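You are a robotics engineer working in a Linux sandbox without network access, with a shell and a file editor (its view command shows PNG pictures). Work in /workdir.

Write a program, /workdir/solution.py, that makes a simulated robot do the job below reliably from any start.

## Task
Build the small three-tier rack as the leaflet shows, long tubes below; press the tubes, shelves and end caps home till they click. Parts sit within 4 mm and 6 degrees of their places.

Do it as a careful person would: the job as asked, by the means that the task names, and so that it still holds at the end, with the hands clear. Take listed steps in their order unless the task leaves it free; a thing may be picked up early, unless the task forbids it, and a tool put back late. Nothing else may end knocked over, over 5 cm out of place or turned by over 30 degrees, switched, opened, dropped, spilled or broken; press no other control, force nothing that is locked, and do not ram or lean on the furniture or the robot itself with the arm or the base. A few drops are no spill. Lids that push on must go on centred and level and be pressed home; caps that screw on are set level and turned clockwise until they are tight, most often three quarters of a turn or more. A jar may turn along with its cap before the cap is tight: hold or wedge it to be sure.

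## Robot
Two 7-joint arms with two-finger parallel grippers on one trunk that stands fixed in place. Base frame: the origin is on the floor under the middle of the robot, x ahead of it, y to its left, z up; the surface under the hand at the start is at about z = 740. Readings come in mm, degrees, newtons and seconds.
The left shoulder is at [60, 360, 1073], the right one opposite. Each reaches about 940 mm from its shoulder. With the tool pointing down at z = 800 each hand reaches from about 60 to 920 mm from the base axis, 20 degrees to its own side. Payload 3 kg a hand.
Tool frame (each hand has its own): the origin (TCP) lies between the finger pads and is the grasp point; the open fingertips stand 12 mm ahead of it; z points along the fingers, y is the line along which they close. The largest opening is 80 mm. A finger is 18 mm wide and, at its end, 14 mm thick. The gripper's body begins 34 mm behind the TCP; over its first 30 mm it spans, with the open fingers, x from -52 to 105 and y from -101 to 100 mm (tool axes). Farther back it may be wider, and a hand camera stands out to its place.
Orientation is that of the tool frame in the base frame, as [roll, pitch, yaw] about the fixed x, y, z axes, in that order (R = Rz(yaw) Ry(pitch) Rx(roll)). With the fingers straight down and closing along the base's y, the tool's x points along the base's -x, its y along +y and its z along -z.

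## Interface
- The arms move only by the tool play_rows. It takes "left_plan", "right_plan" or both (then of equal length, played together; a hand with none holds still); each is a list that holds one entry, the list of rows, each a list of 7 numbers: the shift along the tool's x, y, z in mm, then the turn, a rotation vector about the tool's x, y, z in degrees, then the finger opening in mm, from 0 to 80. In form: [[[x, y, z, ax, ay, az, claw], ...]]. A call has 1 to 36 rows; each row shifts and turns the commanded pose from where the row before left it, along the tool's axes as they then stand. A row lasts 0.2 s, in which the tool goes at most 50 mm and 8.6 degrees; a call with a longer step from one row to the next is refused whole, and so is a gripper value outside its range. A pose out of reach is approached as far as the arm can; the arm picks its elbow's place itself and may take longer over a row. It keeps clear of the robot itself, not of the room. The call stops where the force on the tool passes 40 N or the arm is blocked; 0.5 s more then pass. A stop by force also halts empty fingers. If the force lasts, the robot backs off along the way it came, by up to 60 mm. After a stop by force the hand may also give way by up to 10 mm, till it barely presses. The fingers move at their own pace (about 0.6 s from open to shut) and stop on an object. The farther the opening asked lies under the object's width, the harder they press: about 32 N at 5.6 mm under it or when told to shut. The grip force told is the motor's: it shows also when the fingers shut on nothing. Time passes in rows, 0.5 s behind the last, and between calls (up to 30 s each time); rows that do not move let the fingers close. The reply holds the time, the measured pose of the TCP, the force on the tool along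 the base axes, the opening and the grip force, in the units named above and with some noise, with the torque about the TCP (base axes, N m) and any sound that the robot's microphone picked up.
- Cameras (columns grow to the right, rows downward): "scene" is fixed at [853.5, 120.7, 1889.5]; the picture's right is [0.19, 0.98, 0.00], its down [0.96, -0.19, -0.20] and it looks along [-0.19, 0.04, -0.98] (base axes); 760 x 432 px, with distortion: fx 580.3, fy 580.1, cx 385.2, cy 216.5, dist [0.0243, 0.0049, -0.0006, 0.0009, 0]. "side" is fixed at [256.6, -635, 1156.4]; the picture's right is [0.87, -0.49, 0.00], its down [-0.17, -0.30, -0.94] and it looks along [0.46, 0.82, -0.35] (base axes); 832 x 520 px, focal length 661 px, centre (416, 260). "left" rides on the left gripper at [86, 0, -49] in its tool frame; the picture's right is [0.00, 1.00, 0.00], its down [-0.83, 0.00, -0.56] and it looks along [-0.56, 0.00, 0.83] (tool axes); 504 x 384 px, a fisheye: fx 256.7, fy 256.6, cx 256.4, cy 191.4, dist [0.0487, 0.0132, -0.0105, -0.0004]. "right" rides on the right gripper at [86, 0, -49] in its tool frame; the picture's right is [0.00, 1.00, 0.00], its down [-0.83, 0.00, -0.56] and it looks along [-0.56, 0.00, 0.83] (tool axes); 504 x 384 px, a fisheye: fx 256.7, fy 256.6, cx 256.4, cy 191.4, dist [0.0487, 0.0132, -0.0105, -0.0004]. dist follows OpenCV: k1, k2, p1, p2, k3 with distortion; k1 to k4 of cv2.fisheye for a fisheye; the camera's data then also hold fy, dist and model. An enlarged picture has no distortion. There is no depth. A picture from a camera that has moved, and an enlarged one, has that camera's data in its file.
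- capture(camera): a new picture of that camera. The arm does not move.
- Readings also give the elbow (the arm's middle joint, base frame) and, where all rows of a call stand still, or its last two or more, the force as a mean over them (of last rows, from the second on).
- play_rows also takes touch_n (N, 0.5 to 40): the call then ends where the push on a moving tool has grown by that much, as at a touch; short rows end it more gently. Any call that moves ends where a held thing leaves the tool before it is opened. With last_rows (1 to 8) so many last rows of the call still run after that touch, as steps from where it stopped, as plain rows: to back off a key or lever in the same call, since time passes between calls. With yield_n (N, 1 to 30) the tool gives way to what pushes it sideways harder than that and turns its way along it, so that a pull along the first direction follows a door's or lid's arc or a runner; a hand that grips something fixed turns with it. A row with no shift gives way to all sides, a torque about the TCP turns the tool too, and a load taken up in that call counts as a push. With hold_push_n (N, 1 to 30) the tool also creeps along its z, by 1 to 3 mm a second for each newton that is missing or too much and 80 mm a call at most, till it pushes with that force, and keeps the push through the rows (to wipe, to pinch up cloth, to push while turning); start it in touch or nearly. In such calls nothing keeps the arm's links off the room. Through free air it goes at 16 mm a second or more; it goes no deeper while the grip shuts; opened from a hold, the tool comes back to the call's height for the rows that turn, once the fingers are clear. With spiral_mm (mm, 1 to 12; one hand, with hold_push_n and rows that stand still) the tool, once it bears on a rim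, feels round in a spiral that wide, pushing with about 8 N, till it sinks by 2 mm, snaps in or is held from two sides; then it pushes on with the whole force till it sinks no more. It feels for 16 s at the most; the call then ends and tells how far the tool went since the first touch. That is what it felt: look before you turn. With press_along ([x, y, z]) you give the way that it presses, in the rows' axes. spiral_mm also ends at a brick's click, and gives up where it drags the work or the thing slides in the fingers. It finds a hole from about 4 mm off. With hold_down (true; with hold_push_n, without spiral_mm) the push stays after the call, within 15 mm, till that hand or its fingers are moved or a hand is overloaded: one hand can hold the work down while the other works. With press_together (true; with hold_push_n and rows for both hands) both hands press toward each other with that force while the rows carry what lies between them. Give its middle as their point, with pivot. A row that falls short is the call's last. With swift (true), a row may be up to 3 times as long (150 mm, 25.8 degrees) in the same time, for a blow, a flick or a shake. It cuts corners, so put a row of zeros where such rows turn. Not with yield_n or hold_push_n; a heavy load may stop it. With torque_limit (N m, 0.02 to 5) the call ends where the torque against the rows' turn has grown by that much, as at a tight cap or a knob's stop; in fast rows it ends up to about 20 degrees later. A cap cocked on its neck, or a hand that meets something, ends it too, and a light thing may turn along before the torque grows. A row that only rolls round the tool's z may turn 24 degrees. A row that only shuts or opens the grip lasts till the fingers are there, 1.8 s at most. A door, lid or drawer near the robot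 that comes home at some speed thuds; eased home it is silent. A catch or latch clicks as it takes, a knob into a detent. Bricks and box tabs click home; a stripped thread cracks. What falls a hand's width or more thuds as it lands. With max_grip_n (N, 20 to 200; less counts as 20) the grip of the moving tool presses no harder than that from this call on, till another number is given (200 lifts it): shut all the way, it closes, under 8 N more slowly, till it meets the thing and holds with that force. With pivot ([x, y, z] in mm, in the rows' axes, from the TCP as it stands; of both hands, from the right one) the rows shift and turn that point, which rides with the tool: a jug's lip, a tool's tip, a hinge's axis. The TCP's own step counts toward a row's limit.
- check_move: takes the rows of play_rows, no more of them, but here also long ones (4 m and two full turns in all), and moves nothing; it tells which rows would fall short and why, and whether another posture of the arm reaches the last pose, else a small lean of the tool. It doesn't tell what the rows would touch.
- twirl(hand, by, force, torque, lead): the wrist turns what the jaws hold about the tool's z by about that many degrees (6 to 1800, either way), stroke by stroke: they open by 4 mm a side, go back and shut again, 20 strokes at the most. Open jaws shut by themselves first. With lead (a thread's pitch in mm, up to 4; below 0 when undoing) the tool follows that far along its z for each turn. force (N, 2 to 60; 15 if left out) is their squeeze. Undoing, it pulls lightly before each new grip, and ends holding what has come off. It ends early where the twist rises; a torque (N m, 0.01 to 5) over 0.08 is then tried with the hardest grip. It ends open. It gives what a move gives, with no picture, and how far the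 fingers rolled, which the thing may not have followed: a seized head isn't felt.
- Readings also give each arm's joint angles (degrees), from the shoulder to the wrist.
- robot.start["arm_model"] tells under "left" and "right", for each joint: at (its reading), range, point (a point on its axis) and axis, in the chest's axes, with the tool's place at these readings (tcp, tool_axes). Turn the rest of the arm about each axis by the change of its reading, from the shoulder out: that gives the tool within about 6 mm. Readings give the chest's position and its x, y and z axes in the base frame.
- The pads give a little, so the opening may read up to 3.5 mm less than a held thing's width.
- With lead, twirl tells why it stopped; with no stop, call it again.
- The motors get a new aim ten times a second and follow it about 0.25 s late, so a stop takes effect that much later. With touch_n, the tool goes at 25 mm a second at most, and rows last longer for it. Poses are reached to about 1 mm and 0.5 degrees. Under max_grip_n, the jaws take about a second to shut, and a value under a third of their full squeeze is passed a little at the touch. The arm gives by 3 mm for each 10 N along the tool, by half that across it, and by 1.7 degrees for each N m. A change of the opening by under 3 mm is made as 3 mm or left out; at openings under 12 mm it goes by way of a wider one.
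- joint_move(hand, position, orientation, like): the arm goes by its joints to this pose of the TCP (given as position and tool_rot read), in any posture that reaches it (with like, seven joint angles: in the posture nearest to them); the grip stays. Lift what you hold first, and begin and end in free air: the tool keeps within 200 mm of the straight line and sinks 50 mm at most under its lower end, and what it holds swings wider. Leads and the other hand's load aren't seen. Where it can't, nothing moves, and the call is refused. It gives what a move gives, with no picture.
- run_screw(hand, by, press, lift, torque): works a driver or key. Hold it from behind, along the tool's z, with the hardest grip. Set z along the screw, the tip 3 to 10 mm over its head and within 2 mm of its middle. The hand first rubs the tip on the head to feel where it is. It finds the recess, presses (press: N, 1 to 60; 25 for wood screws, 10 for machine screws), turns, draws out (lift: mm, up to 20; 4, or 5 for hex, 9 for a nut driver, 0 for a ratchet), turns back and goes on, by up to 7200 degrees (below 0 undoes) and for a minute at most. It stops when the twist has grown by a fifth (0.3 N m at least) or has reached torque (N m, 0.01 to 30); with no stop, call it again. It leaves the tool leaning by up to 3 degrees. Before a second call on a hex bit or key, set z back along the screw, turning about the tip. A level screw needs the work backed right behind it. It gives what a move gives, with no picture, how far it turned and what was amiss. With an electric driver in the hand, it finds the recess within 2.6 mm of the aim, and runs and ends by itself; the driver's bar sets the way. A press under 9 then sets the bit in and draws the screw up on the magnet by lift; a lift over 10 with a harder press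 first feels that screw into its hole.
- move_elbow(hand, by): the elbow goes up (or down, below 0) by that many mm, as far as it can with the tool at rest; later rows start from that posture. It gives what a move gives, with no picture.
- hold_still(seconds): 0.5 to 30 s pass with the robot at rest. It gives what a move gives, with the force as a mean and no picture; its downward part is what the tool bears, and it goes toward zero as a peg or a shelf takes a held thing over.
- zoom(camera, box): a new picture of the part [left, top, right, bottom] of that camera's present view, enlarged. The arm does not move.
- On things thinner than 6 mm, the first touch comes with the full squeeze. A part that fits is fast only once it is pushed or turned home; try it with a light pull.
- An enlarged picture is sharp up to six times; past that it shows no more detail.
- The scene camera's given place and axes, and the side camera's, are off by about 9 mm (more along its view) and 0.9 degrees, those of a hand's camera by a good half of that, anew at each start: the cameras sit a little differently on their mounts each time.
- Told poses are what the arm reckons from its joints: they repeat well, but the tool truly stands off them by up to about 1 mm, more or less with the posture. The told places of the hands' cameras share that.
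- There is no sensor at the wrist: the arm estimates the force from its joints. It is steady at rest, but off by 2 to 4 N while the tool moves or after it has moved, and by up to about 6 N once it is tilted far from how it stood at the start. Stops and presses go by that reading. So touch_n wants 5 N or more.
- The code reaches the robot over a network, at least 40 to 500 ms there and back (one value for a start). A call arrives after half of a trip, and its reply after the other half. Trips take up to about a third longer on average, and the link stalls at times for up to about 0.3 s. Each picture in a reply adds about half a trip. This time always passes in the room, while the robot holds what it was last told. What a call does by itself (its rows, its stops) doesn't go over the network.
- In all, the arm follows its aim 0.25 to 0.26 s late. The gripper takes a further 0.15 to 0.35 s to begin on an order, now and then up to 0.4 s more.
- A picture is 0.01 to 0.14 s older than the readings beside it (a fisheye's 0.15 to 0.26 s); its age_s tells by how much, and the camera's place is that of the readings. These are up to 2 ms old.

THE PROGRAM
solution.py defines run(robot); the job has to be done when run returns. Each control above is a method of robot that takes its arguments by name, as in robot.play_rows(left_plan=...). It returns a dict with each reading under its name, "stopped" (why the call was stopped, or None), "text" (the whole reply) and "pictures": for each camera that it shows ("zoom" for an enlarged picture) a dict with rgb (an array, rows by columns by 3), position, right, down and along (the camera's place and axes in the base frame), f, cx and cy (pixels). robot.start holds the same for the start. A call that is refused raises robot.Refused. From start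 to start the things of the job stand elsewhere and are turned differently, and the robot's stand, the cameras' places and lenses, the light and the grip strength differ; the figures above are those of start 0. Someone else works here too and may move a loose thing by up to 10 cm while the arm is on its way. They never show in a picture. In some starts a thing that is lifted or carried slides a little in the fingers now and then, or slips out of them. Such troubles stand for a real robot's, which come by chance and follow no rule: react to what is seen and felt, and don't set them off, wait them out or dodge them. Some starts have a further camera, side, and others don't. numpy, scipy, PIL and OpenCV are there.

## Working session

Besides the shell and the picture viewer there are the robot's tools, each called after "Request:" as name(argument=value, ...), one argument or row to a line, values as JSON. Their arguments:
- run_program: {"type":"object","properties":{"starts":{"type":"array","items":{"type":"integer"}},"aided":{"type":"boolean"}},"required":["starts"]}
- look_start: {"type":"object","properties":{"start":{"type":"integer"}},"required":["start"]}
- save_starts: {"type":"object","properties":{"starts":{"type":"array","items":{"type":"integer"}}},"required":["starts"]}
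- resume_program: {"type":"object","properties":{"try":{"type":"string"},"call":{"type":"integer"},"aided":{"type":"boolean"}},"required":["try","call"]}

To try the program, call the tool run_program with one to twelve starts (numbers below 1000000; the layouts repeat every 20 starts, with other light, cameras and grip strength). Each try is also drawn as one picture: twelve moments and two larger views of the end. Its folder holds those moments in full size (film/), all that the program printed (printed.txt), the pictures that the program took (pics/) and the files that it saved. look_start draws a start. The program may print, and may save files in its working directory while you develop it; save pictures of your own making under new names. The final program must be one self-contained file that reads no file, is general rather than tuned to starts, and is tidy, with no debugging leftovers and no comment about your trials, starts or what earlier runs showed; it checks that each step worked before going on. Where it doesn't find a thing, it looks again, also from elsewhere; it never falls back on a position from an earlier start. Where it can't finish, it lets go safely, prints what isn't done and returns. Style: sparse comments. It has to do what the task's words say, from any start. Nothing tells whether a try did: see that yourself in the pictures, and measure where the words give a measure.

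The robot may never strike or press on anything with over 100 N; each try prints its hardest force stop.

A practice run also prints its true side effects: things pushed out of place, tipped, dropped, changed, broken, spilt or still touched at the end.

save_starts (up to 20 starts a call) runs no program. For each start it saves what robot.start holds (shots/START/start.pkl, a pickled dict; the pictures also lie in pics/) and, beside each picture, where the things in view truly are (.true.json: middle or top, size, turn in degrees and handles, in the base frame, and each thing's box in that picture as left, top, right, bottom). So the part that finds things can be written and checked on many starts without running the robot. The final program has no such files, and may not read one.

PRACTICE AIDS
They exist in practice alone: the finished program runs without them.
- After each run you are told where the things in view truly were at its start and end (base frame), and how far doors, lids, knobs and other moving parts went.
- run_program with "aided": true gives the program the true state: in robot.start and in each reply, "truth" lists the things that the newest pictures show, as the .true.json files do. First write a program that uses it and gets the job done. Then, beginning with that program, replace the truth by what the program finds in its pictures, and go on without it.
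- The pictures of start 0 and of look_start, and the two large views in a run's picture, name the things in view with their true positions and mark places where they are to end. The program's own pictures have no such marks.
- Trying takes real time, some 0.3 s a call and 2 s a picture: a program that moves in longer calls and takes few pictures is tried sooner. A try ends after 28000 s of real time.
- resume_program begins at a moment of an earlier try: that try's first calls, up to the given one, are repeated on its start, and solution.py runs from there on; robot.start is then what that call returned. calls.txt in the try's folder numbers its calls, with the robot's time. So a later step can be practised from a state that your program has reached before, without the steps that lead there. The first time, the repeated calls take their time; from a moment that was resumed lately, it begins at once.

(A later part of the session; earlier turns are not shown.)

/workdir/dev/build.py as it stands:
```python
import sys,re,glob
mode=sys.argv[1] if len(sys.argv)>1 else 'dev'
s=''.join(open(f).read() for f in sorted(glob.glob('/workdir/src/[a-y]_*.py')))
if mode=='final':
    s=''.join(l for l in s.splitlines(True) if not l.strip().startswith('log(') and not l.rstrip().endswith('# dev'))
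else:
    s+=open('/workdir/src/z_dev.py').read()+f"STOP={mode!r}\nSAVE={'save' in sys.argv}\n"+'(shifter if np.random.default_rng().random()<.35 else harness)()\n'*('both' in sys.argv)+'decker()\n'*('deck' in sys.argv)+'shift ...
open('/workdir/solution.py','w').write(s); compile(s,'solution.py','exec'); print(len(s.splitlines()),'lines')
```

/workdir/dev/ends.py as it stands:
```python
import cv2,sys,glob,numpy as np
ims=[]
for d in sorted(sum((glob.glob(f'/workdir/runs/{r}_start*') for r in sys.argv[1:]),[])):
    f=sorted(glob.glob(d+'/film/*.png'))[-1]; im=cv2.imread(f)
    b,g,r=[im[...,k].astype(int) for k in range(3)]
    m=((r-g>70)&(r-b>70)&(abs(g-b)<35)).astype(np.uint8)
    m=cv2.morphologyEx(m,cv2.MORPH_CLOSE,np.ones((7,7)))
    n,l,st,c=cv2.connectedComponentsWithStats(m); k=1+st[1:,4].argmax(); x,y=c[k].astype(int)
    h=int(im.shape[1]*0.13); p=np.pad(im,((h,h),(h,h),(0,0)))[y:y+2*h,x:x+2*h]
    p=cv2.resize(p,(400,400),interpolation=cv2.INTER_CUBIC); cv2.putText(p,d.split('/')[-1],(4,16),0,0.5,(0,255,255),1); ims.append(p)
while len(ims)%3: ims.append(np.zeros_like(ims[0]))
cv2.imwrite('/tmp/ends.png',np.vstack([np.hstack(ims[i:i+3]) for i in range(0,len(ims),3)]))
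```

```bash
cd /workdir && cat src/e_plan.py
```

```text
# ---------------------------------------------------------------- what stands where

@dataclass(eq=False)
class Grip:
    spot: tuple
    yaws: tuple
    opening: float
    widths: tuple
    hover: float
    tips: float = 2.5
    cost: float = 0


GRIPS = {PANEL: Grip((0, 0, 46), (90,), 30, (1.2, 4.5), 70), CAP: Grip((0, 0, 15), (90,), 42, (20, 25), 55),
         **{kind: Grip((105, 0, 24), (-90, 90), 12, (5.5, 9.5), 65) for kind in SHELVES},
         **{kind: Grip((0, 0, kind.height - 21), (90,), 30, (7, 11), 51) for kind in TUBES}}
BY_SLEEVE = Grip((0, 52, 44), (60, 90, 120, 240, 270, 300), 34, (15, 19.5), 70, cost=3)
OFF_CENTRE = [replace(GRIPS[BLACK], spot=(105, y, 24), cost=8) for y in (-26, 26)]
TOPPLED = {PANEL: Grip((0, 52, 26), (), 68, (47, 54), 75), CAP: Grip((0, 0, 9), (), 42, (20, 25), 55),
           **{kind: replace(GRIPS[kind], spot=(0, 0, 16), tips=1.5) for kind in TUBES}}
YAWS_AND_TILTS_TO_PASS_ON = {PANEL: [(-90, 0), (-90, 10), (-90, 20), (90, -10), (90, -20), (90, -35)],
                             CAP: [(0, -15), (0, -25)], **{kind: [(0, 0), (0, 15), (0, -15)] for kind in TUBES}}
MEETING_PLACE = (520, 0, 1190)


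def alike(kind, T):
    """The poses in which a part of that kind looks the same."""
    step = 360 if lean_of(T) > 1 else 10 if kind in ROUND else 180
    return np.array([T @ flat(0, 0, 0, turn) for turn in range(0, 360, step)])


def grasp_at(spot, grip, yaw, tilt):
    """The tool at a spot over the floor z = 0, raised if the fingertips would come too low."""
    overhang = 12 * np.cos(np.radians(tilt)) + 9 * abs(np.sin(np.radians(tilt)))
    return down((*spot[:2], max(spot[2], grip.tips + overhang)), yaw, tilt)


def grasps(part, grip, tilt=0):
    poses = alike(part.kind, part.T) if part.kind in GRIPS else part.T[None]
    return np.concatenate([poses @ grasp_at(grip.spot, grip, yaw, tilt) for yaw in grip.yaws])


def meeting(giver, load):
    """Where the hands meet in a V to pass on a part that was taken toppled: the giver's, the taker's and its pose."""
    kind, middle = load.kind, raised(HERE, load.kind.height / 2)
    leaning = frame(MEETING_PLACE, rot([(78 if kind is CAP else 45) * giver.sign, 0, 0])) @ inv(middle)
    pose = leaning @ flat(0, 0, 0, 90)
    flips = [HERE] + [middle @ frame(R=rot([180, 0, 0])) @ inv(middle)] * (kind is not CAP)
    giving = min((pose @ turn @ flip @ inv(load.T) for turn in alike(kind, HERE) for flip in flips),
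                 key=lambda tool: tool[0 if kind is PANEL else 2, 0] + tool[2, 2])
    if kind is PANEL:
        away = np.sign(MEETING_PLACE[0] - giving[0, 3])
        return giving, leaning @ down((15 * away, 0, 45), 0, -20 * away), pose
    return giving, leaning @ down(GRIPS[kind].spot), pose


@dataclass
class Rack:
    """The topmost shelf of the rack, with the parts on it in that shelf's frame."""
    deck: Part
    fittings: tuple = ()

    def solids(self, *kinds):
        return models(part for part in self.fittings if part.kind in kinds)

    @property
    def model(self):
        return self.deck.kind.model + self.solids(LONG, SHORT)

    @property
    def fitted(self):
        return [Part(part.kind, self.deck.T @ part.T) for part in self.fittings]

    @property
    def clutter(self):
        return placed(self.solids(PANEL, CAP), self.deck.T)

    @property
    def surface(self):
        boxes = [Box((-114, -61, TABLE - self.deck.T[2, 3]), (114, 61, CLOTH_HEIGHT))]
        boxes += [Box((x - 7, y - 7, CLOTH_HEIGHT), (x + 7, y + 7, SOCKET_HEIGHT)) for x, y in SOCKETS]
        return apply(self.deck.T, np.vstack([box.surface() for box in boxes] + [part.surface for part in self.fittings]))

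    def block(self, top):
        """A box round the rack up to that height, as a model."""
        return [(Box((-114, -61, TABLE), (114, 61, top)), raised(self.deck.T, -self.deck.T[2, 3]))]

    @property
    def post_top(self):
        return max(part.T[2, 3] + part.kind.height for part in self.fittings)

    def seats(self, kind):
        """Where parts of that kind are still missing, in the deck's frame."""
        if kind in TUBES:
            seats = [flat(x, y, SOCKET_HEIGHT - SOCKET_DEPTH) for x, y in SOCKETS]
        elif kind is PANEL:
            seats = [flat(x, 0, SOCKET_HEIGHT) for x in (-105, 105)]
        elif kind is CAP:
            seats = [flat(x, y, SOCKET_HEIGHT - CAP_DEPTH) for x, y in SOCKETS]
        else:
            seats = [flat(0, 0, self.post_top - SOCKET_DEPTH)]
        return [seat for seat in seats if not any(norm(seat[:3, 3] - part.T[:3, 3]) < 1 for part in self.fittings)]

    def entry(self, kind):
        """How far over its seat a part first meets the rack."""
        return self.post_top - SOCKET_HEIGHT if kind is PANEL else CAP_DEPTH if kind is CAP else SOCKET_DEPTH

    def shortfall(self, kind):
        """How far over its seat a panel is let go, as the hand can't go down between long tubes."""
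        return max(0, self.entry(kind) - GRIPS[PANEL].spot[2] - 35) if kind is PANEL else 0

    def goal(self, kind, seat):
        return raised(self.deck.T @ seat, self.shortfall(kind))

    def plus(self, kind, seat):
        if kind in SHELVES:
            return Rack(Part(kind, self.deck.T @ seat))
        return Rack(self.deck, (*self.fittings, Part(kind, seat)))

    def moved_to(self, T):
        return Rack(Part(self.deck.kind, flat(*T[:2, 3], self.deck.T[2, 3], yaw_of(T))), self.fittings)

    def as_load(self):
        """The whole rack as one part, and its grips: the top of a tube, or else an end bar of the top shelf."""
        rise, posts = self.deck.T[2, 3] - TABLE, [part for part in self.fittings if part.kind in TUBES]
        grips = [replace(GRIPS[part.kind], spot=(*part.xy, rise + self.post_top - 8), yaws=(-90, 90), hover=60)
                 for part in posts] or [replace(GRIPS[BLACK], spot=(x, 0, rise + CLOTH_HEIGHT)) for x in (-105, 105)]
        size = (*BLACK.size[:2], self.surface[:, 2].max() - TABLE)
        return Part(Kind("rack", placed(self.model, raised(HERE, rise)), size), raised(self.deck.T, -rise)), grips


class Room:
    """The table top, and what may stand up beside it (a wall) and on its far side (the leaflet, leaning back)."""

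    def __init__(self, top, swept):
        self.top = top
        self.edge_distance, self.far_distance = distance_map(top), far_distance(top)
        spanned = GRID[0, top.any(0), 1]
        self.sides = min(spanned.min(), swept[0]), max(spanned.max(), swept[1])
        self.known_spots = {}

    def clearance(self, points):
        y = points[..., 1]
        leant = points[..., :2] - 0.3 * (points[..., 2:] - TABLE) * [1, 0]
        return np.minimum(np.minimum(y - self.sides[0], self.sides[1] - y), self.far_distance[cells(leant)])

    def spots(self, kind, *groups):
        """Level poses all over the table, with their distances from its edge, its far side and each group of parts."""
        if kind not in self.known_spots:
            poses = np.array([flat(x, y, TABLE, turn) for x, y in GRID[::6, ::6][self.edge_distance[::6, ::6] > 25]
                              for turn in ((0,) if kind is CAP else range(0, 180, 15)) if 340 < x < 840])
            foot = kind.surface[kind.surface[:, 2] == 0]
            covered = np.vstack([np.int32(np.ravel_multi_index(cells(apply_each(some, foot)), GRID.shape[:2]))
                                 for some in np.array_split(poses, 12)])
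            inside = self.edge_distance.take(covered).min(1) > 20
            self.known_spots[kind] = poses[inside], covered[inside]
        poses, covered = self.known_spots[kind]
        fields = [self.edge_distance, self.far_distance] + [distance_map(~footprint(group, 0)) for group in groups]
        return poses, [field.take(covered).min(1) for field in fields]


@dataclass
class World:
    room: Room
    parts: list
    rack: Rack = None

    def of(self, *kinds):
        """The upright parts of those kinds."""
        return [part for part in self.parts if part.kind in kinds and not part.lean]

    @property
    def large(self):
        """The things that a part may fall onto."""
        return self.of(BLUE, RED, BLOCK) + ([self.rack.deck] if self.rack else [])

    def beside(self, part):
        """The solids that may hide the part."""
        solids = models(other for other in self.parts if other is not part and norm(other.xy - part.xy) < 220)
        if self.rack:
            solids += self.rack.block(self.rack.deck.T[2, 3]) + models([self.rack.deck, *self.rack.fitted])
        return solids

    def without(self, *parts):
        return World(self.room, [part for part in self.parts if part not in parts], self.rack)

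    def with_rack(self, rack):
        return World(self.room, self.parts, rack)

    def with_part(self, part):
        """The world once that part is set down; the black shelf then is the rack."""
        if part.kind is BLACK:
            return self.with_rack(Rack(part))
        return World(self.room, self.parts + [part], self.rack)

    def clearances(self, arm, poses, opening, load=None):
        """For each tool pose the gap (up to 30) to the things on the table, and the gap to the room."""
        things = np.vstack([thing.surface for thing in self.parts + [self.rack] if thing] + [[0, 0, 0]])
        solids = [(box, HERE) for box in HAND_BOXES + finger_boxes(opening)]
        solids += [(load.kind.box, load.T)] if load else []
        hull = np.vstack([apply(pose, box.surface(45)) for box, pose in solids])
        reached, balls = apply_each(poses, hull), arm.balls(poses)
        near = things[((things > reached.min((0, 1)) - 30) & (things < reached.max((0, 1)) + 30)).all(1)]
        local = apply_each(inv(poses), near)
        close = ((local > hull.min(0) - 30) & (local < hull.max(0) + 30)).all(2)
        gaps = np.full(close.shape, 30.0)
        gaps[close] = np.min([box.distance(apply(inv(pose), local[close])) for box, pose in solids], axis=0)
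        forearm = (KDTree(things).query(balls)[0] - FOREARM_BALLS[:, 2]).min(1)
        hand = apply_each(poses, np.vstack([box.corners() for box in HAND_BOXES]))
        table = np.minimum(hand[..., 2].min(1), (balls[..., 2] - FOREARM_BALLS[:, 2]).min(1)) - TABLE
        walls = np.minimum(self.room.clearance(reached).min(1), self.room.clearance(balls[:, 0]) - 60)
        return np.min([gaps.min(1, initial=30), forearm, table], axis=0), walls

    def costs(self, arm, poses, opening, hover=0.0, margin=0.0):
        """How poor each pose is for reach and room; infinite where it can't be taken."""
        poses = np.array(poses)
        cost = np.maximum(arm.posture(poses)[2], arm.posture(flat(0, 0, hover) @ poses)[2])
        apart = norm(poses[:, :2, 3] - arm.home[:2, 3] * [1, -1], axis=1)
        cost += np.where(apart < 230, np.inf, 2 * ramp(apart, 330, 230) + ramp(arm.sign * poses[:, 1, 3], 0, -240))
        for snag in arm.snags:
            turned = abs(wrap(yaw_of(poses) - yaw_of(snag), 180))
            cost += 12 * ramp(turned, 70, 0) * (norm(poses[:, :3, 3] - snag[:3, 3], axis=1) < 15)
        able = np.isfinite(cost)
        if able.any():
            gaps, walls = self.clearances(arm, poses[able], opening)
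            walls -= margin
            cost[able] += np.where((gaps < 2) | (walls < -10), np.inf,
                                   6 * ramp(gaps, 16, 2) ** 2 + 8 * ramp(walls, 45, -10) ** 2)
        return cost

    def take_cost(self, arm, part):
        grip = GRIPS[part.kind]
        return self.costs(arm, grasps(part, grip), grip.opening, grip.hover).min()

    def best_goal(self, arm, load, goal, grip):
        """The cost of bringing a load (in the tool's frame) to the goal, and the best of the poses that look alike."""
        goals = alike(load.kind, goal)
        cost = self.costs(arm, goals @ inv(load.T), grip.opening, hover=50)
        return cost.min(), goals[cost.argmin()]

    def route(self, arm, goal):
        """Waypoints that go up and across, clear of everything, and end over the goal."""
        best_cost, best = np.inf, None
        for detour, way in sorted(arm.ways(goal), key=lambda option: option[0]):
            if detour >= best_cost:
                break
            poses = [arm.pose]
            for T in way:
                poses += arm.line(poses[-1], T)
            poses = self.over_things(arm, np.array(poses))
            walls = self.clearances(arm, poses, arm.read("grip_width"), arm.load)[1]
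            widening = 4 * np.arange(len(poses))
            wanted = np.minimum(np.minimum(walls[0] + widening, walls[-1] + widening[::-1]), 45)
            cost = detour + (wanted - walls).max(initial=0) / 3 + 30 * np.isinf(arm.posture(poses)[2][1:]).sum()
            if cost < best_cost:
                best_cost, best = cost, list(poses)
        if best_cost > 100:
            raise Trouble(f"no way for the {arm.side} arm")
        return best

    def over_things(self, arm, poses):
        """Raises a path until the hand and its load pass over everything, in one arch."""
        lowest = arm.load.surface if arm.load else [[0, 0, 12]]
        hanging = poses[0, 2, 3] - apply(poses[0], lowest)[:, 2].min()
        poses[:, 2, 3] = np.maximum(poses[:, 2, 3], TABLE + 62 + hanging)
        low = np.arange(len(poses))
        for _ in range(30):
            low = low[self.clearances(arm, poses[low], max(arm.opening, arm.read("grip_width")), arm.load)[0] < 24]
            if not len(low):
                break
            poses[low, 2, 3] += 14
        z = np.pad(poses[:, 2, 3], 1, "edge")
        z = np.max([z[:-2], z[1:-1], z[2:]], axis=0)
        poses[:, 2, 3] = np.minimum(np.maximum.accumulate(z), np.maximum.accumulate(z[::-1])[::-1])
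        return poses


# ---------------------------------------------------------------- planning

TILTS = (0, 8, -8, 15, -15, 20, -20, 25, -25, 30, -35, -45)


@dataclass
class Move:
    """A part is brought to `goal`: onto a seat of the rack, or else onto the table. A taker may take it over."""
    cost: float = np.inf
    arm: Arm = None
    part: Part = None
    grip: Grip = None
    grasp: np.ndarray = None
    goal: np.ndarray = None
    seat: np.ndarray = None
    taker: Arm = None

    def __bool__(self):
        return bool(np.isfinite(self.cost))

    def __lt__(self, other):
        return self.cost < other.cost


class Slot:
    """A seat for a panel or cap, in the world as it will be when its turn comes."""

    def __init__(self, arms, world, kind, seat, due):
        self.arms, self.world, self.kind, self.seat, self.due = arms, world, kind, seat, due
        load = Part(kind, inv(grasps(Part(kind, HERE), GRIPS[kind])[0]))
        costs = [world.best_goal(arm, load, world.rack.goal(kind, seat), GRIPS[kind])[0] for arm in arms]
        self.extras = np.minimum(costs, 50) - min(*costs, 50)

    def strain(self, part, T):
        """How much harder than need be it is to fill this seat with the part if that stands at T."""
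        if T[2, 3] > TABLE + 5:
            return 50
        others = self.world.without(part)
        return min(50, *(others.take_cost(arm, Part(self.kind, T)) + extra for arm, extra in zip(self.arms, self.extras)))


def spread_out(poses, cost, count, apart):
    """Indices of the cheapest poses, leaving out those much like an earlier one."""
    cost = cost.copy()
    while count and np.isfinite(cost.min(initial=np.inf)):
        k, count = cost.argmin(), count - 1
        yield k
        near = norm(poses[:, :2, 3] - poses[k, :2, 3], axis=1) < apart
        cost[near] += np.where(abs(wrap(yaw_of(poses[near]) - yaw_of(poses[k]), 180)) < 25, np.inf, 0.7)


class Planner:
    def __init__(self, arms):
        self.arms = arms

    def move(self, world, part, goal, seat=None, arms=None, grips=None):
        """The best hand and grasp for bringing the part to the goal."""
        kind, others, best = part.kind, world.without(part), Move()
        grips = grips or [GRIPS[kind]] + [BY_SLEEVE] * (kind is PANEL and seat is None) + OFF_CENTRE * (kind in SHELVES)
        for grip, tilt, arm in product(grips, TILTS, arms or self.arms):
            extra = abs(tilt) / (10 if kind in TUBES else 4) + grip.cost
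            if extra >= best.cost:
                continue
            options = grasps(part, grip, tilt)
            costs = others.costs(arm, options, grip.opening, grip.hover) + extra
            for k in np.argsort(costs)[:1 if kind in ROUND else 4]:
                if costs[k] < best.cost:
                    cost, turned = others.best_goal(arm, Part(kind, inv(options[k]) @ part.T), goal, grip)
                    best = min(best, Move(costs[k] + cost, arm, part, grip, options[k], turned,
                                          None if seat is None else seat @ inv(goal) @ turned))
        return best

    def pairing(self, world, todo):
        """Gives each panel and cap the slot that suits it. Returns (part, slot, strain) for each."""
        rack, slots, pairs = world.rack, [], []
        for step, kind in enumerate(todo):
            if kind in (PANEL, CAP) and (step == 0 or todo[step - 1] is not kind):
                later = World(world.room, world.of(BLOCK, *todo[step:]), rack)
                slots += [Slot(self.arms, later, kind, seat, step == 0) for seat in rack.seats(kind)]
            rack = rack.plus(kind, rack.seats(kind)[0])
        for kind in (PANEL, CAP):
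            parts, own = world.of(kind), [slot for slot in slots if slot.kind is kind]
            if parts and own:
                strains = np.array([[slot.strain(part, part.T) for slot in own] for part in parts])
                pairs += [(parts[i], own[j], strains[i, j]) for i, j in zip(*linear_sum_assignment(strains))]
        return pairs

    def free_spots(self, world, part, deck, arm):
        """Level poses for a panel or cap within the arm's reach and off the deck's place, and how poor each is."""
        poses, (edge, far, apart, clear) = world.room.spots(part.kind, world.without(part).parts, [deck])
        reach = norm(poses[:, :2, 3] - arm.shoulder[:2], axis=1)
        cost = (4 * ramp(apart, 75, 25) + 4 * ramp(clear, 190, 70) + 2 * ramp(edge, 50, 20) + 3 * ramp(far, 130, 50)
                + 3 * ramp(reach, 660, 790) + 3 * ramp(reach, 430, 340) + norm(poses[:, :2, 3] - part.xy, axis=1) / 400)
        if part.lean and part.kind is CAP:
            cost += abs(reach - 460) / 70 + 4 * ramp(edge, 110, 30)
        cost[(apart < 25) | (clear < 45) | (reach > 820)] = np.inf
        some = list(spread_out(poses, cost, 30 if part.lean else 20, 30))
        return poses[some], cost[some]

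    def aside(self, world, part, slot, deck, most=np.inf):
        """Moves a panel or cap to a free spot from where its slot is easy to fill."""
        best = Move()
        for arm in self.arms:
            poses, cost = self.free_spots(world, part, deck, arm)
            strains = np.array([slot.strain(part, T) for T in poses])
            for k in [k for k in np.argsort(cost + strains) if strains[k] < most][:3]:
                extra = cost[k] / 2 + min(strains[k], 12)
                if extra < best.cost:
                    move = self.move(world, part, poses[k], arms=[arm])
                    best = min(best, replace(move, cost=move.cost + extra))
        return best

    def pass_on(self, world, part, deck):
        """One hand takes a lying panel or tube, or an upturned cap; the other takes it over the right way up."""
        kind, grip, others, best = part.kind, TOPPLED[part.kind], world.without(part), Move()
        if kind is CAP and part.lean < 180:
            return best
        rest, angles = resting(kind, 180 if kind is CAP else 90), YAWS_AND_TILTS_TO_PASS_ON[kind]
        stands = [part.T @ inv(rest) @ flat(0, 0, 0, turn) for turn in range(0, 360, 10 if kind is CAP else 180)]
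        spot = apply(rest, grip.spot)
        tools = np.array([stand @ grasp_at(spot, grip, yaw, tilt) for stand in stands for yaw, tilt in angles])
        for giver, taker in (self.arms, self.arms[::-1]):
            taking = others.costs(giver, tools, grip.opening, grip.hover) + (1 + tools[:, 2, 2]) * 20
            if taking.min() >= best.cost:
                continue
            grasp = tools[taking.argmin()]
            _, tool, pose = meeting(giver, Part(kind, inv(grasp) @ part.T))
            if kind in TUBES:
                goals = [(world.rack.goal(kind, seat), 0, seat) for seat in world.rack.seats(kind)]
            else:
                goals = [(goal, extra, None) for goal, extra in zip(*self.free_spots(world, part, deck, taker))]
            for goal, extra, seat in goals:
                placing = others.best_goal(taker, Part(kind, inv(tool) @ pose), goal, GRIPS[kind])[0] + extra
                best = min(best, Move(taking.min() + placing, giver, part, grip, grasp, goal, seat, taker))
        return best

    def right_cap(self, world, part, deck):
        """Takes a toppled cap and sets it down with the hand tilted the other way, so that it tips upright.

        If it lies badly for that, it is first taken from any side and laid out in a better place.
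        """
        grip, others, best = TOPPLED[CAP], world.without(part), Move()
        if part.kind is not CAP:
            return best
        turns, rest = np.arange(0, 360, 10), resting(CAP, part.lean)
        stands, spot = alike(CAP, part.stand), apply(rest, grip.spot)
        askew = (turns != 0) & (part.lean < 180)
        for arm in self.arms:
            spots, poorness = self.free_spots(world, part, deck, arm)
            for tilt, (yaw, final_tilt) in product((None, *TILTS), ((180, 20), (0, -45))) if len(spots) else ():
                final = grasp_at(spot, grip, yaw, final_tilt)
                if tilt is None:
                    grasp, lean, extra = final, part.lean - 65, np.where(askew, np.inf, 0)
                else:
                    grasp, lean, extra = grasp_at(spot, grip, yaw, tilt), part.lean, 8 + abs(tilt) / 8 + 8 * askew
                taking = others.costs(arm, stands @ grasp, grip.opening, grip.hover) + extra
                if taking.min() < best.cost:
                    places = np.array([T @ flat(0, 0, 0, arm.heading(T[:3, 3]) - yaw) for T in spots])
                    tools = places @ resting(CAP, lean) @ inv(rest) @ grasp
                    placing = poorness + others.costs(arm, tools, grip.opening, 50)
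                    placing += 0 if tilt is None else others.costs(arm, places @ final, grip.opening, grip.hover)
                    taken = stands[taking.argmin()] @ grasp
                    best = min(best, Move(taking.min() + placing.min(), arm, part, grip, taken,
                                          tools[placing.argmin()] @ inv(taken) @ part.T))
        return best

    def move_base(self, world, site, todo):
        """Clears the site, frees the black shelf if need be, and then brings it there."""
        base, deck = world.of(BLACK)[0], Part(BLACK, site)
        in_the_way = [part for part in world.parts if part.kind in SMALL
                      and BLACK.box.distance(apply(inv(site), part.surface) * [1, 1, 0]).min() < 25]
        if not in_the_way:
            move = self.move(world, base, site)
            if move.cost < 7:
                return move
            in_the_way = [part for part in world.of(PANEL, CAP)
                          if self.move(world.without(part), base, site).cost < move.cost - 3]
            if not in_the_way:
                return move
        for part, slot, _ in self.pairing(world.without(base).with_part(deck), todo):
            move = part in in_the_way and self.aside(world, part, slot, deck)
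            if move:
                return move
        return Move()

    def shift_rack(self, world, todo):
        whole, grips = world.rack.as_load()
        return self.move(world.with_rack(None), whole, self.choose_site(world, todo), grips=grips)

    def next_move(self, world, site, todo):
        for part in world.parts:
            deck = world.rack.deck if world.rack else Part(BLACK, site)
            move = part.lean and (self.pass_on(world, part, deck) or self.right_cap(world, part, deck))
            if move:
                return move
        if not world.rack:
            return self.move_base(world, site, todo)
        kind, rack = todo[0], world.rack
        pairs = self.pairing(world, todo) if kind in (PANEL, CAP) or not rack.fittings else []
        for part, slot, strain in pairs:
            move = strain > 6 and self.aside(world, part, slot, rack.deck, min(strain - 3, 5))
            if move:
                return move
        choices = [[(part, slot.seat) for part, slot, _ in pairs if slot.due]]
        if kind in TUBES and world.of(kind):
            shoulder = min((arm.shoulder for arm in self.arms), key=lambda s: norm(s[:2] - world.of(kind)[0].xy))
            farthest = max(rack.seats(kind), key=lambda seat: norm((rack.deck.T @ seat)[:3, 3] - shoulder))
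            choices.append(product(world.of(kind), [farthest]))
        for choice in choices + [product(world.of(kind), rack.seats(kind))]:
            move = min((self.move(world, part, rack.goal(kind, seat), seat) for part, seat in choice), default=Move())
            if move:
                return move
        return Move()

    def rehearse(self, world, site, todo, limit):
        """The number of parts that would be left over with the rack at that site, and the cost of the whole job."""
        total = 0
        while todo and total < limit:
            move = self.next_move(world, site, todo)
            if not move:
                break
            total += 2 + move.cost + max(move.cost - 6, 0)
            world = world.without(move.part)
            if move.seat is None:
                world = world.with_part(Part(move.part.kind, move.goal).at_rest(TABLE))
            else:
                world, todo = world.with_rack(world.rack.plus(todo[0], move.seat)), todo[1:]
        return len(todo), total

    def choose_site(self, world, todo):
        """A place for the rack that both hands reach well and that needs little clearing."""
        base = world.rack.deck if world.rack else world.of(BLACK)[0]
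        loose = [part for part in world.parts if part.kind in (PANEL, CAP) or part.lean]
        groups = [world.of(BLOCK), world.of(BLUE, RED)] + [[part] for part in loose]
        poses, (edge, far, block, shelves, *gaps) = world.room.spots(BLACK, *groups)
        sockets = apply_each(poses, [(x, y, 0) for x, y in SOCKETS])[..., :2]
        left, right = (norm(sockets - arm.shoulder[:2], axis=2) for arm in self.arms)
        cost = (6 * ramp(right.max(1), 700, 790) ** 2 + 4 * ramp(left.max(1), 700, 800) ** 2
                + 4 * ramp(np.minimum(left, right).min(1), 470, 380) + 5 * ramp(block, 130, 40) ** 2
                + 4 * ramp(shelves, 120, 30) ** 2 + 2 * ramp(edge, 50, 20) + 4 * ramp(far, 170, 90)
                + sum(0.7 * ramp(gap, 90, 60) + 0.5 * (gap < 30) for gap in gaps)
                + norm(poses[:, :2, 3] - base.xy, axis=1) / 300 + abs(wrap(yaw_of(poses) - yaw_of(base.T), 180)) / 150)
        cost[(block < 35) | (shelves < 25) | (right.max(1) > 830) | (left.max(1) > 850)] = np.inf
        if world.rack:
            cost += sum(np.where(gap < 30, np.inf, 3 * ramp(gap, 130, 30)) for gap in gaps)
        best, site = (np.inf, 400), None
        for tried, k in enumerate(spread_out(poses, cost, 16, 40)):
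            if best[0] == 0 and tried >= (3 if best[1] < 130 else 6):
                break
            there = world.with_rack(world.rack and world.rack.moved_to(poses[k]))
            outcome = self.rehearse(there, poses[k], todo, 400 if best[0] else best[1])
            log('site', poses[k, :2, 3], yaw_of(poses[k]), cost[k], *outcome)
            if outcome < best:
                best, site = outcome, poses[k]
        if site is None:
            raise Trouble("no place for the rack")
        return site
```

```bash
cd /workdir && python3 dev/build.py final && cp solution.py dev/final_052.py && python3 -m pyflakes solution.py; awk 'length>125' solution.py | wc -l; grep -n "log(\|# dev\|show(" solution.py
```

```text
2068 lines
1
639:            image, aside = np.log(view.image + 15), unit(np.cross(poses[:, None, :3, 2], points - view.eye))
678:        log = np.log(image + 10)
python3.13: No module named pyflakes
```

Request:
run_program(
  starts=[180,181,182,183,184,185,186,187],
)

```text
start 180: the program ran to its end; ended at 880 s after 406 calls; force stops 0; side effects: none; picture: runs/052_start180/film.png
truly, at the start (base frame, mm): black rack shelf middle [721.0, 151.0, 759.0], turned -2.0 degrees; stiff side panel middle [493.0, -151.0, 766.0], turned -4.0 degrees; stiff side panel middle [591.0, -214.0, 766.0], turned -118.0 degrees; stiff side panel middle [682.0, -13.0, 766.0], turned -25.0 degrees; stiff side panel middle [645.0, -143.0, 766.0], turned 96.0 degrees; long rack tube middle [832.0, 13.0, 807.0], turned -85.0 degrees; long rack tube middle [836.0, -34.0, 807.0], turned -85.0 degrees; long rack tube middle [840.0, -82.0, 807.0], turned -85.0 degrees; long rack tube middle [844.0, -130.0, 807.0], turned -85.0 degrees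; blue rack shelf middle [792.0, 553.0, 759.0], turned -85.0 degrees; short rack tube middle [784.0, 10.0, 790.0], turned -85.0 degrees; short rack tube middle [788.0, -38.0, 790.0], turned -85.0 degrees; short rack tube middle [792.0, -86.0, 790.0], turned -85.0 degrees; short rack tube middle [796.0, -134.0, 790.0], turned -85.0 degrees; red rack shelf middle [577.0, 608.0, 759.0], turned 128.0 degrees; end cap middle [553.0, 343.0, 750.0], turned 179.0 degrees
truly, at the end (base frame, mm): black rack shelf middle [522.0, 52.0, 759.0], turned -89.0 degrees; stiff side panel middle [524.0, -53.0, 939.0], turned -89.0 degrees; stiff side panel middle [520.0, 157.0, 804.0], turned -89.0 degrees; stiff side panel middle [520.0, 157.0, 939.0], turned 91.0 degrees; stiff side panel middle [525.0, -53.0, 804.0], turned 91.0 degrees; long rack tube middle [572.0, 158.0, 827.0], turned -79.0 degrees; long rack tube middle [473.0, -54.0, 827.0], turned -68.0 degrees; long rack tube middle [577.0, -52.0, 827.0], turned -89.0 degrees; long rack tube middle [468.0, 156.0, 827.0], turned -80.0 degrees; blue rack shelf middle [522.0, 52.0, 894.0], turned -89.0 degrees; short rack tube middle [572.0, 158.0, 944.0], turned -70.0 degrees; short rack tube middle [473.0, -54.0, 944.0], turned -149.0 degrees; short rack tube middle [577.0, -52.0, 944.0], turned -98.0 degrees; short rack tube middle [468.0, 156.0, 944.0], turned -78.0 degrees; red rack shelf middle [522.0, 52.0, 994.0], turned 91.0 degrees; end cap middle [469.0, 156.0, 1018.0], turned 160.0 degrees
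The rack is built.

start 181: the program ran to its end; ended at 1203 s after 514 calls; force stops 0; side effects: none; picture: runs/052_start181/film.png
truly, at the start (base frame, mm): black rack shelf middle [806.0, 125.0, 759.0], turned -89.0 degrees; stiff side panel middle [674.0, 12.0, 766.0], turned -12.0 degrees; stiff side panel middle [661.0, -174.0, 766.0], turned 100.0 degrees; stiff side panel middle [670.0, -294.0, 766.0], turned -179.0 degrees; stiff side panel middle [548.0, -213.0, 766.0], turned -3.0 degrees; long rack tube middle [850.0, -60.0, 807.0], turned -95.0 degrees; long rack tube middle [846.0, -107.0, 807.0], turned -95.0 degrees; long rack tube middle [842.0, -155.0, 807.0], turned -95.0 degrees; long rack tube middle [838.0, -203.0, 807.0], turned -95.0 degrees; blue rack shelf middle [835.0, 408.0, 759.0], turned -91.0 degrees; short rack tube middle [803.0, -55.0, 790.0], turned -95.0 degrees; short rack tube middle [799.0, -103.0, 790.0], turned -95.0 degrees; short rack tube middle [794.0, -151.0, 790.0], turned -95.0 degrees; short rack tube middle [790.0, -199.0, 790.0], turned -95.0 degrees; red rack shelf middle [632.0, 321.0, 759.0], turned 93.0 degrees; end cap middle [710.0, 155.0, 750.0], turned 119.0 degrees
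truly, at the end (base frame, mm): black rack shelf middle [596.0, -3.0, 759.0], turned -91.0 degrees; stiff side panel middle [595.0, -107.0, 939.0], turned -91.0 degrees; stiff side panel middle [597.0, 103.0, 804.0], turned -91.0 degrees; stiff side panel middle [597.0, 102.0, 939.0], turned 89.0 degrees; stiff side panel middle [595.0, -108.0, 804.0], turned -91.0 degrees; long rack tube middle [543.0, -107.0, 827.0], turned -91.0 degrees; long rack tube middle [647.0, -109.0, 827.0], turned 24.0 degrees; long rack tube middle [545.0, 103.0, 827.0], turned -91.0 degrees; long rack tube middle [649.0, 101.0, 827.0], turned -90.0 degrees; blue rack shelf middle [596.0, -3.0, 894.0], turned -91.0 degrees; short rack tube middle [543.0, -107.0, 944.0], turned -10.0 degrees; short rack tube middle [647.0, -109.0, 944.0], turned -110.0 degrees; short rack tube middle [545.0, 103.0, 944.0], turned -101.0 degrees; short rack tube middle [649.0, 101.0, 944.0], turned -90.0 degrees; red rack shelf middle [596.0, -3.0, 994.0], turned 89.0 degrees; end cap middle [542.0, -107.0, 1018.0], turned 107.0 degrees
Trouble: the long tube left the fingers
The rack is built.

start 182: the program ran to its end; ended at 872 s after 438 calls; force stops 0; side effects: none; picture: runs/052_start182/film.png
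truly, at the start (base frame, mm): black rack shelf middle [681.0, 141.0, 759.0], turned 106.0 degrees; stiff side panel middle [505.0, -24.0, 766.0], turned 73.0 degrees; stiff side panel middle [591.0, -80.0, 766.0], turned -179.0 degrees; stiff side panel middle [453.0, -177.0, 766.0], turned 2.0 degrees; stiff side panel middle [516.0, -174.0, 766.0], turned -161.0 degrees; long rack tube middle [695.0, -39.0, 807.0], turned -77.0 degrees; long rack tube middle [706.0, -86.0, 807.0], turned -77.0 degrees; long rack tube middle [717.0, -133.0, 807.0], turned -77.0 degrees; long rack tube middle [728.0, -180.0, 807.0], turned -77.0 degrees; blue rack shelf middle [657.0, 468.0, 759.0], turned 32.0 degrees; short rack tube middle [648.0, -50.0, 790.0], turned -77.0 degrees; short rack tube middle [659.0, -97.0, 790.0], turned -77.0 degrees; short rack tube middle [670.0, -144.0, 790.0], turned -77.0 degrees; short rack tube middle [681.0, -190.0, 790.0], turned -77.0 degrees; red rack shelf middle [441.0, 539.0, 759.0], turned -96.0 degrees; end cap middle [470.0, 327.0, 750.0], turned 82.0 degrees
truly, at the end (base frame, mm): black rack shelf middle [505.0, 86.0, 759.0], turned 46.0 degrees; stiff side panel middle [579.0, 162.0, 939.0], turned 45.0 degrees; stiff side panel middle [579.0, 161.0, 804.0], turned -134.0 degrees; stiff side panel middle [432.0, 11.0, 804.0], turned 46.0 degrees; stiff side panel middle [432.0, 12.0, 939.0], turned -134.0 degrees; long rack tube middle [542.0, 197.0, 827.0], turned -54.0 degrees; long rack tube middle [616.0, 124.0, 827.0], turned -125.0 degrees; long rack tube middle [395.0, 47.0, 827.0], turned -85.0 degrees; long rack tube middle [469.0, -25.0, 827.0], turned -74.0 degrees; blue rack shelf middle [505.0, 86.0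, 894.0], turned 45.0 degrees; short rack tube middle [542.0, 197.0, 944.0], turned -15.0 degrees; short rack tube middle [616.0, 124.0, 944.0], turned -25.0 degrees; short rack tube middle [395.0, 48.0, 944.0], turned -85.0 degrees; short rack tube middle [469.0, -25.0, 944.0], turned -75.0 degrees; red rack shelf middle [505.0, 86.0, 994.0], turned -134.0 degrees; end cap middle [542.0, 197.0, 1018.0], turned 57.0 degrees
The rack is built.

start 183: the program ran to its end; ended at 830 s after 425 calls; force stops 0; side effects: none; picture: runs/052_start183/film.png
truly, at the start (base frame, mm): black rack shelf middle [725.0, 192.0, 759.0], turned -93.0 degrees; stiff side panel middle [667.0, -3.0, 766.0], turned 79.0 degrees; stiff side panel middle [547.0, -166.0, 766.0], turned -95.0 degrees; stiff side panel middle [550.0, -246.0, 766.0], turned -112.0 degrees; stiff side panel middle [504.0, -54.0, 766.0], turned 128.0 degrees; long rack tube middle [835.0, -56.0, 807.0], turned -93.0 degrees; long rack tube middle [832.0, -104.0, 807.0], turned -93.0 degrees; long rack tube middle [830.0, -152.0, 807.0], turned -93.0 degrees; long rack tube middle [828.0, -200.0, 807.0], turned -93.0 degrees; blue rack shelf middle [854.0, 524.0, 759.0], turned -1.0 degrees; short rack tube middle [787.0, -54.0, 790.0], turned -93.0 degrees; short rack tube middle [784.0, -102.0, 790.0], turned -93.0 degrees; short rack tube middle [782.0, -149.0, 790.0], turned -93.0 degrees; short rack tube middle [780.0, -197.0, 790.0], turned -93.0 degrees; red rack shelf middle [594.0, 524.0, 759.0], turned -113.0 degrees; end cap middle [746.0, 401.0, 750.0], turned -19.0 degrees
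truly, at the end (base frame, mm): black rack shelf middle [558.0, -23.0, 759.0], turned -90.0 degrees; stiff side panel middle [559.0, 82.0, 804.0], turned 90.0 degrees; stiff side panel middle [559.0, 81.0, 939.0], turned -90.0 degrees; stiff side panel middle [558.0, -129.0, 804.0], turned -90.0 degrees; stiff side panel middle [558.0, -128.0, 939.0], turned 90.0 degrees; long rack tube middle [506.0, -128.0, 827.0], turned -79.0 degrees; long rack tube middle [610.0, -128.0, 827.0], turned -110.0 degrees; long rack tube middle [507.0, 82.0, 827.0], turned -80.0 degrees; long rack tube middle [611.0, 82.0, 827.0], turned -90.0 degrees; blue rack shelf middle [558.0, -23.0, 894.0], turned -90.0 degrees; short rack tube middle [506.0, -128.0, 944.0], turned -39.0 degrees; short rack tube middle [610.0, -128.0, 944.0], turned -121.0 degrees; short rack tube middle [507.0, 82.0, 944.0], turned -101.0 degrees; short rack tube middle [611.0, 82.0, 944.0], turned -101.0 degrees; red rack shelf middle [558.0, -23.0, 994.0], turned -90.0 degrees; end cap middle [507.0, 82.0, 1018.0], turned -29.0 degrees
The rack is built.

start 184: the program ran to its end; ended at 889 s after 434 calls; force stops 0; side effects: none; picture: runs/052_start184/film.png
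truly, at the start (base frame, mm): black rack shelf middle [638.0, 318.0, 759.0], turned 40.0 degrees; stiff side panel middle [435.0, 267.0, 766.0], turned 176.0 degrees; stiff side panel middle [527.0, -38.0, 766.0], turned 108.0 degrees; stiff side panel middle [763.0, -127.0, 766.0], turned 78.0 degrees; stiff side panel middle [508.0, 92.0, 766.0], turned 131.0 degrees; long rack tube middle [738.0, 88.0, 807.0], turned -97.0 degrees; long rack tube middle [732.0, 40.0, 807.0], turned -97.0 degrees; long rack tube middle [726.0, -7.0, 807.0], turned -97.0 degrees; long rack tube middle [720.0, -55.0, 807.0], turned -97.0 degrees; blue rack shelf middle [765.0, 583.0, 759.0], turned -132.0 degrees; short rack tube middle [690.0, 94.0, 790.0], turned -97.0 degrees; short rack tube middle [684.0, 46.0, 790.0], turned -97.0 degrees; short rack tube middle [678.0, -1.0, 790.0], turned -97.0 degrees; short rack tube middle [672.0, -49.0, 790.0], turned -97.0 degrees; red rack shelf middle [537.0, 613.0, 759.0], turned 90.0 degrees; end cap middle [440.0, 443.0, 750.0], turned -111.0 degrees
truly, at the end (base frame, mm): black rack shelf middle [488.0, -2.0, 759.0], turned 90.0 degrees; stiff side panel middle [489.0, 104.0, 804.0], turned -90.0 degrees; stiff side panel middle [488.0, -107.0, 939.0], turned 90.0 degrees; stiff side panel middle [488.0, -107.0, 804.0], turned 90.0 degrees; stiff side panel middle [489.0, 104.0, 939.0], turned 90.0 degrees; long rack tube middle [437.0, 104.0, 827.0], turned -121.0 degrees; long rack tube middle [541.0, 103.0, 827.0], turned -69.0 degrees; long rack tube middle [435.0, -106.0, 827.0], turned -113.0 degrees; long rack tube middle [539.0, -107.0, 827.0], turned -112.0 degrees; blue rack shelf middle [488.0, -2.0, 894.0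], turned -90.0 degrees; short rack tube middle [541.0, 103.0, 944.0], turned -100.0 degrees; short rack tube middle [436.0, -106.0, 944.0], turned -111.0 degrees; short rack tube middle [540.0, -107.0, 944.0], turned -140.0 degrees; short rack tube middle [437.0, 104.0, 944.0], turned -139.0 degrees; red rack shelf middle [488.0, -2.0, 994.0], turned 90.0 degrees; end cap middle [541.0, 103.0, 1018.0], turned -142.0 degrees
The rack is built.

start 185: the program ran to its end; ended at 869 s after 410 calls; force stops 0; side effects: none; picture: runs/052_start185/film.png
truly, at the start (base frame, mm): black rack shelf middle [634.0, 155.0, 759.0], turned 96.0 degrees; stiff side panel middle [563.0, -101.0, 766.0], turned 99.0 degrees; stiff side panel middle [576.0, -207.0, 766.0], turned 99.0 degrees; stiff side panel middle [545.0, -317.0, 766.0], turned -118.0 degrees; stiff side panel middle [530.0, -254.0, 766.0], turned -90.0 degrees; long rack tube middle [775.0, -120.0, 807.0], turned -91.0 degrees; long rack tube middle [775.0, -168.0, 807.0], turned -91.0 degrees; long rack tube middle [774.0, -216.0, 807.0], turned -91.0 degrees; long rack tube middle [774.0, -264.0, 807.0], turned -91.0 degrees; blue rack shelf middle [726.0, 444.0, 759.0], turned 68.0 degrees; short rack tube middle [727.0, -120.0, 790.0], turned -91.0 degrees; short rack tube middle [727.0, -168.0, 790.0], turned -91.0 degrees; short rack tube middle [726.0, -216.0, 790.0], turned -91.0 degrees; short rack tube middle [726.0, -264.0, 790.0], turned -91.0 degrees; red rack shelf middle [539.0, 511.0, 759.0], turned -89.0 degrees; end cap middle [474.0, 343.0, 750.0], turned 68.0 degrees
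truly, at the end (base frame, mm): black rack shelf middle [507.0, 55.0, 759.0], turned 89.0 degrees; stiff side panel middle [508.0, 160.0, 939.0], turned 90.0 degrees; stiff side panel middle [506.0, -50.0, 804.0], turned 89.0 degrees; stiff side panel middle [507.0, -50.0, 939.0], turned -90.0 degrees; stiff side panel middle [508.0, 160.0, 804.0], turned 89.0 degrees; long rack tube middle [456.0, 161.0, 827.0], turned -80.0 degrees; long rack tube middle [560.0, 160.0, 827.0], turned -103.0 degrees; long rack tube middle [558.0, -50.0, 827.0], turned -112.0 degrees; long rack tube middle [454.0, -49.0, 827.0], turned -61.0 degrees; blue rack shelf middle [507.0, 55.0, 894.0], turned 90.0 degrees; short rack tube middle [560.0, 160.0, 944.0], turned -92.0 degrees; short rack tube middle [456.0, 161.0, 944.0], turned -92.0 degrees; short rack tube middle [559.0, -50.0, 944.0], turned -102.0 degrees; short rack tube middle [455.0, -49.0, 944.0], turned -61.0 degrees; red rack shelf middle [507.0, 55.0, 994.0], turned -91.0 degrees; end cap middle [457.0, 161.0, 1018.0], turned 38.0 degrees
The rack is built.

start 186: the program ran to its end; ended at 799 s after 416 calls; force stops 0; side effects: none; picture: runs/052_start186/film.png
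truly, at the start (base frame, mm): black rack shelf middle [740.0, 322.0, 759.0], turned -80.0 degrees; stiff side panel middle [564.0, 40.0, 766.0], turned 158.0 degrees; stiff side panel middle [579.0, -170.0, 766.0], turned 78.0 degrees; stiff side panel middle [679.0, 43.0, 766.0], turned 170.0 degrees; stiff side panel middle [478.0, -76.0, 766.0], turned 1.0 degrees; long rack tube middle [789.0, 24.0, 807.0], turned -90.0 degrees; long rack tube middle [789.0, -24.0, 807.0], turned -90.0 degrees; long rack tube middle [789.0, -72.0, 807.0], turned -90.0 degrees; long rack tube middle [789.0, -120.0, 807.0], turned -90.0 degrees; blue rack shelf middle [748.0, 606.0, 759.0], turned 169.0 degrees; short rack tube middle [741.0, 23.0, 790.0], turned -90.0 degrees; short rack tube middle [741.0, -25.0, 790.0], turned -90.0 degrees; short rack tube middle [741.0, -73.0, 790.0], turned -90.0 degrees; short rack tube middle [741.0, -121.0, 790.0], turned -90.0 degrees; red rack shelf middle [541.0, 536.0, 759.0], turned -91.0 degrees; end cap middle [507.0, 262.0, 750.0], turned -94.0 degrees
truly, at the end (base frame, mm): black rack shelf middle [545.0, 0.0, 759.0], turned 90.0 degrees; stiff side panel middle [545.0, 106.0, 804.0], turned -90.0 degrees; stiff side panel middle [545.0, -104.0, 804.0], turned 90.0 degrees; stiff side panel middle [545.0, -105.0, 939.0], turned -90.0 degrees; stiff side panel middle [545.0, 106.0, 939.0], turned 90.0 degrees; long rack tube middle [597.0, 105.0, 827.0], turned -71.0 degrees; long rack tube middle [493.0, 105.0, 827.0], turned -90.0 degrees; long rack tube middle [492.0, -105.0, 827.0], turned -99.0 degrees; long rack tube middle [596.0, -105.0, 827.0], turned -120.0 degrees; blue rack shelf middle [545.0, 0.0, 894.0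], turned 90.0 degrees; short rack tube middle [597.0, 105.0, 944.0], turned -90.0 degrees; short rack tube middle [493.0, -105.0, 944.0], turned -100.0 degrees; short rack tube middle [597.0, -105.0, 944.0], turned -120.0 degrees; short rack tube middle [493.0, 105.0, 944.0], turned -59.0 degrees; red rack shelf middle [545.0, 0.0, 994.0], turned -90.0 degrees; end cap middle [596.0, 106.0, 1018.0], turned -74.0 degrees
The rack is built.

start 187: the program ran to its end; ended at 931 s after 441 calls; force stops 0; side effects: none; picture: runs/052_start187/film.png
truly, at the start (base frame, mm): black rack shelf middle [607.0, 149.0, 759.0], turned -90.0 degrees; stiff side panel middle [428.0, -16.0, 766.0], turned 94.0 degrees; stiff side panel middle [483.0, -171.0, 766.0], turned 64.0 degrees; stiff side panel middle [517.0, -314.0, 766.0], turned -86.0 degrees; stiff side panel middle [377.0, -297.0, 766.0], turned 120.0 degrees; long rack tube middle [664.0, -106.0, 807.0], turned -102.0 degrees; long rack tube middle [654.0, -153.0, 807.0], turned -102.0 degrees; long rack tube middle [644.0, -199.0, 807.0], turned -102.0 degrees; long rack tube middle [634.0, -246.0, 807.0], turned -102.0 degrees; blue rack shelf middle [582.0, 404.0, 759.0], turned -13.0 degrees; short rack tube middle [617.0, -96.0, 790.0], turned -102.0 degrees; short rack tube middle [607.0, -142.0, 790.0], turned -102.0 degrees; short rack tube middle [597.0, -189.0, 790.0], turned -102.0 degrees; short rack tube middle [587.0, -236.0, 790.0], turned -102.0 degrees; red rack shelf middle [377.0, 475.0, 759.0], turned 89.0 degrees; end cap middle [416.0, 272.0, 750.0], turned -6.0 degrees
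truly, at the end (base frame, mm): black rack shelf middle [469.0, 34.0, 759.0], turned -135.0 degrees; stiff side panel middle [544.0, 108.0, 804.0], turned 45.0 degrees; stiff side panel middle [394.0, -40.0, 804.0], turned 45.0 degrees; stiff side panel middle [394.0, -40.0, 939.0], turned -135.0 degrees; stiff side panel middle [544.0, 109.0, 939.0], turned 45.0 degrees; long rack tube middle [580.0, 71.0, 827.0], turned -106.0 degrees; long rack tube middle [506.0, 145.0, 827.0], turned -76.0 degrees; long rack tube middle [431.0, -77.0, 827.0], turned -106.0 degrees; long rack tube middle [358.0, -4.0, 827.0], turned -35.0 degrees; blue rack shelf middle [469.0, 34.0, 894.0], turned -135.0 degrees; short rack tube middle [580.0, 71.0, 944.0], turned -106.0 degrees; short rack tube middle [506.0, 145.0, 944.0], turned -64.0 degrees; short rack tube middle [431.0, -77.0, 944.0], turned -106.0 degrees; short rack tube middle [358.0, -4.0, 944.0], turned -45.0 degrees; red rack shelf middle [469.0, 34.0, 994.0], turned 45.0 degrees; end cap middle [580.0, 72.0, 1018.0], turned -31.0 degrees
The rack is built.
```

```bash
cd /workdir && OMP_NUM_THREADS=1 python3 dev/moved.py 052 -v; python3 dev/ends.py 052; awk 'length>125 {print FILENAME": "FNR": "length}' solution.py; cat dev/moved.py | head -40
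```

```text
052_start180 218 0.0 [210. 346.] block iou 0.97
052_start181 218 0.0 [352.  63.] block iou 0.98
052_start182 270 0.0 [361.  66.] block iou 0.95
052_start183 308 0.0 [268. 101.] block iou 0.92
052_start184 299 0.0 [380.  65.] block iou 0.98
052_start185 262 0.0 [344.  59.] block iou 0.96
052_start186 180 0.0 [286.  57.] block iou 0.94
052_start187 274 0.0 [381.  94.] block iou 0.96
solution.py: 1620: 127
# how far the leaflet and the block moved between the first and last film frames (pixels of the scene camera)
import cv2,sys,glob,numpy as np
def leaflet_shift(a,b):
    sift=cv2.SIFT_create(3000)
    g=[cv2.cvtColor(cv2.resize(i,None,fx=1.5,fy=1.5),cv2.COLOR_BGR2GRAY) for i in (a,b)]
    (ka,da),(kb,db)=[sift.detectAndCompute(i,None) for i in g]
    m=[x for x,y in cv2.BFMatcher().knnMatch(da,db,2) if x.distance<0.7*y.distance]
    p=np.array([ka[x.queryIdx].pt for x in m])/1.5; q=np.array([kb[x.trainIdx].pt for x in m])/1.5
    d=np.linalg.norm(p-q,axis=1)
    # the leaflet is the densest cluster of matches
    dens=(np.linalg.norm(p[:,None]-p[None],axis=2)<45).sum(1); k=dens.argmax(); near=np.linalg.norm(p-p[k],axis=1)<60
    return near.sum(),np.median(d[near]),p[k].round()
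def block(a):
    b,g,r=[a[...,k].astype(float)+5 for k in range(3)]
    m=((r/g>1.1)&(r/g<1.55)&(g/b>1.3)&(r>120)).astype(np.uint8); m=cv2.morphologyEx(m,cv2.MORPH_CLOSE,np.ones((7,7))); m=cv2.morphologyEx(m,cv2.MORPH_OPEN,np.ones((5,5)))
    return m
for d in sorted(sum((glob.glob(f'/workdir/runs/{r}_start*') for r in sys.argv[1:]),[])):
    f=sorted(glob.glob(d+'/film/*.png'))
    if len(f)<6: continue
    b=cv2.imread(f[-1]); res=[leaflet_shift(cv2.imread(x),b) for x in f[:3]]; n,s,p=max(res,key=lambda r:r[0])
    mb=block(b); iou=max((block(cv2.imread(x))&mb).sum()/max((block(cv2.imread(x))|mb).sum(),1) for x in f[:3])
    if s>0.6 or n<25 or iou<0.75 or '-v' in sys.argv: print(d.split('/')[-1],n,round(s,1),p,'block iou',round(iou,2))
```

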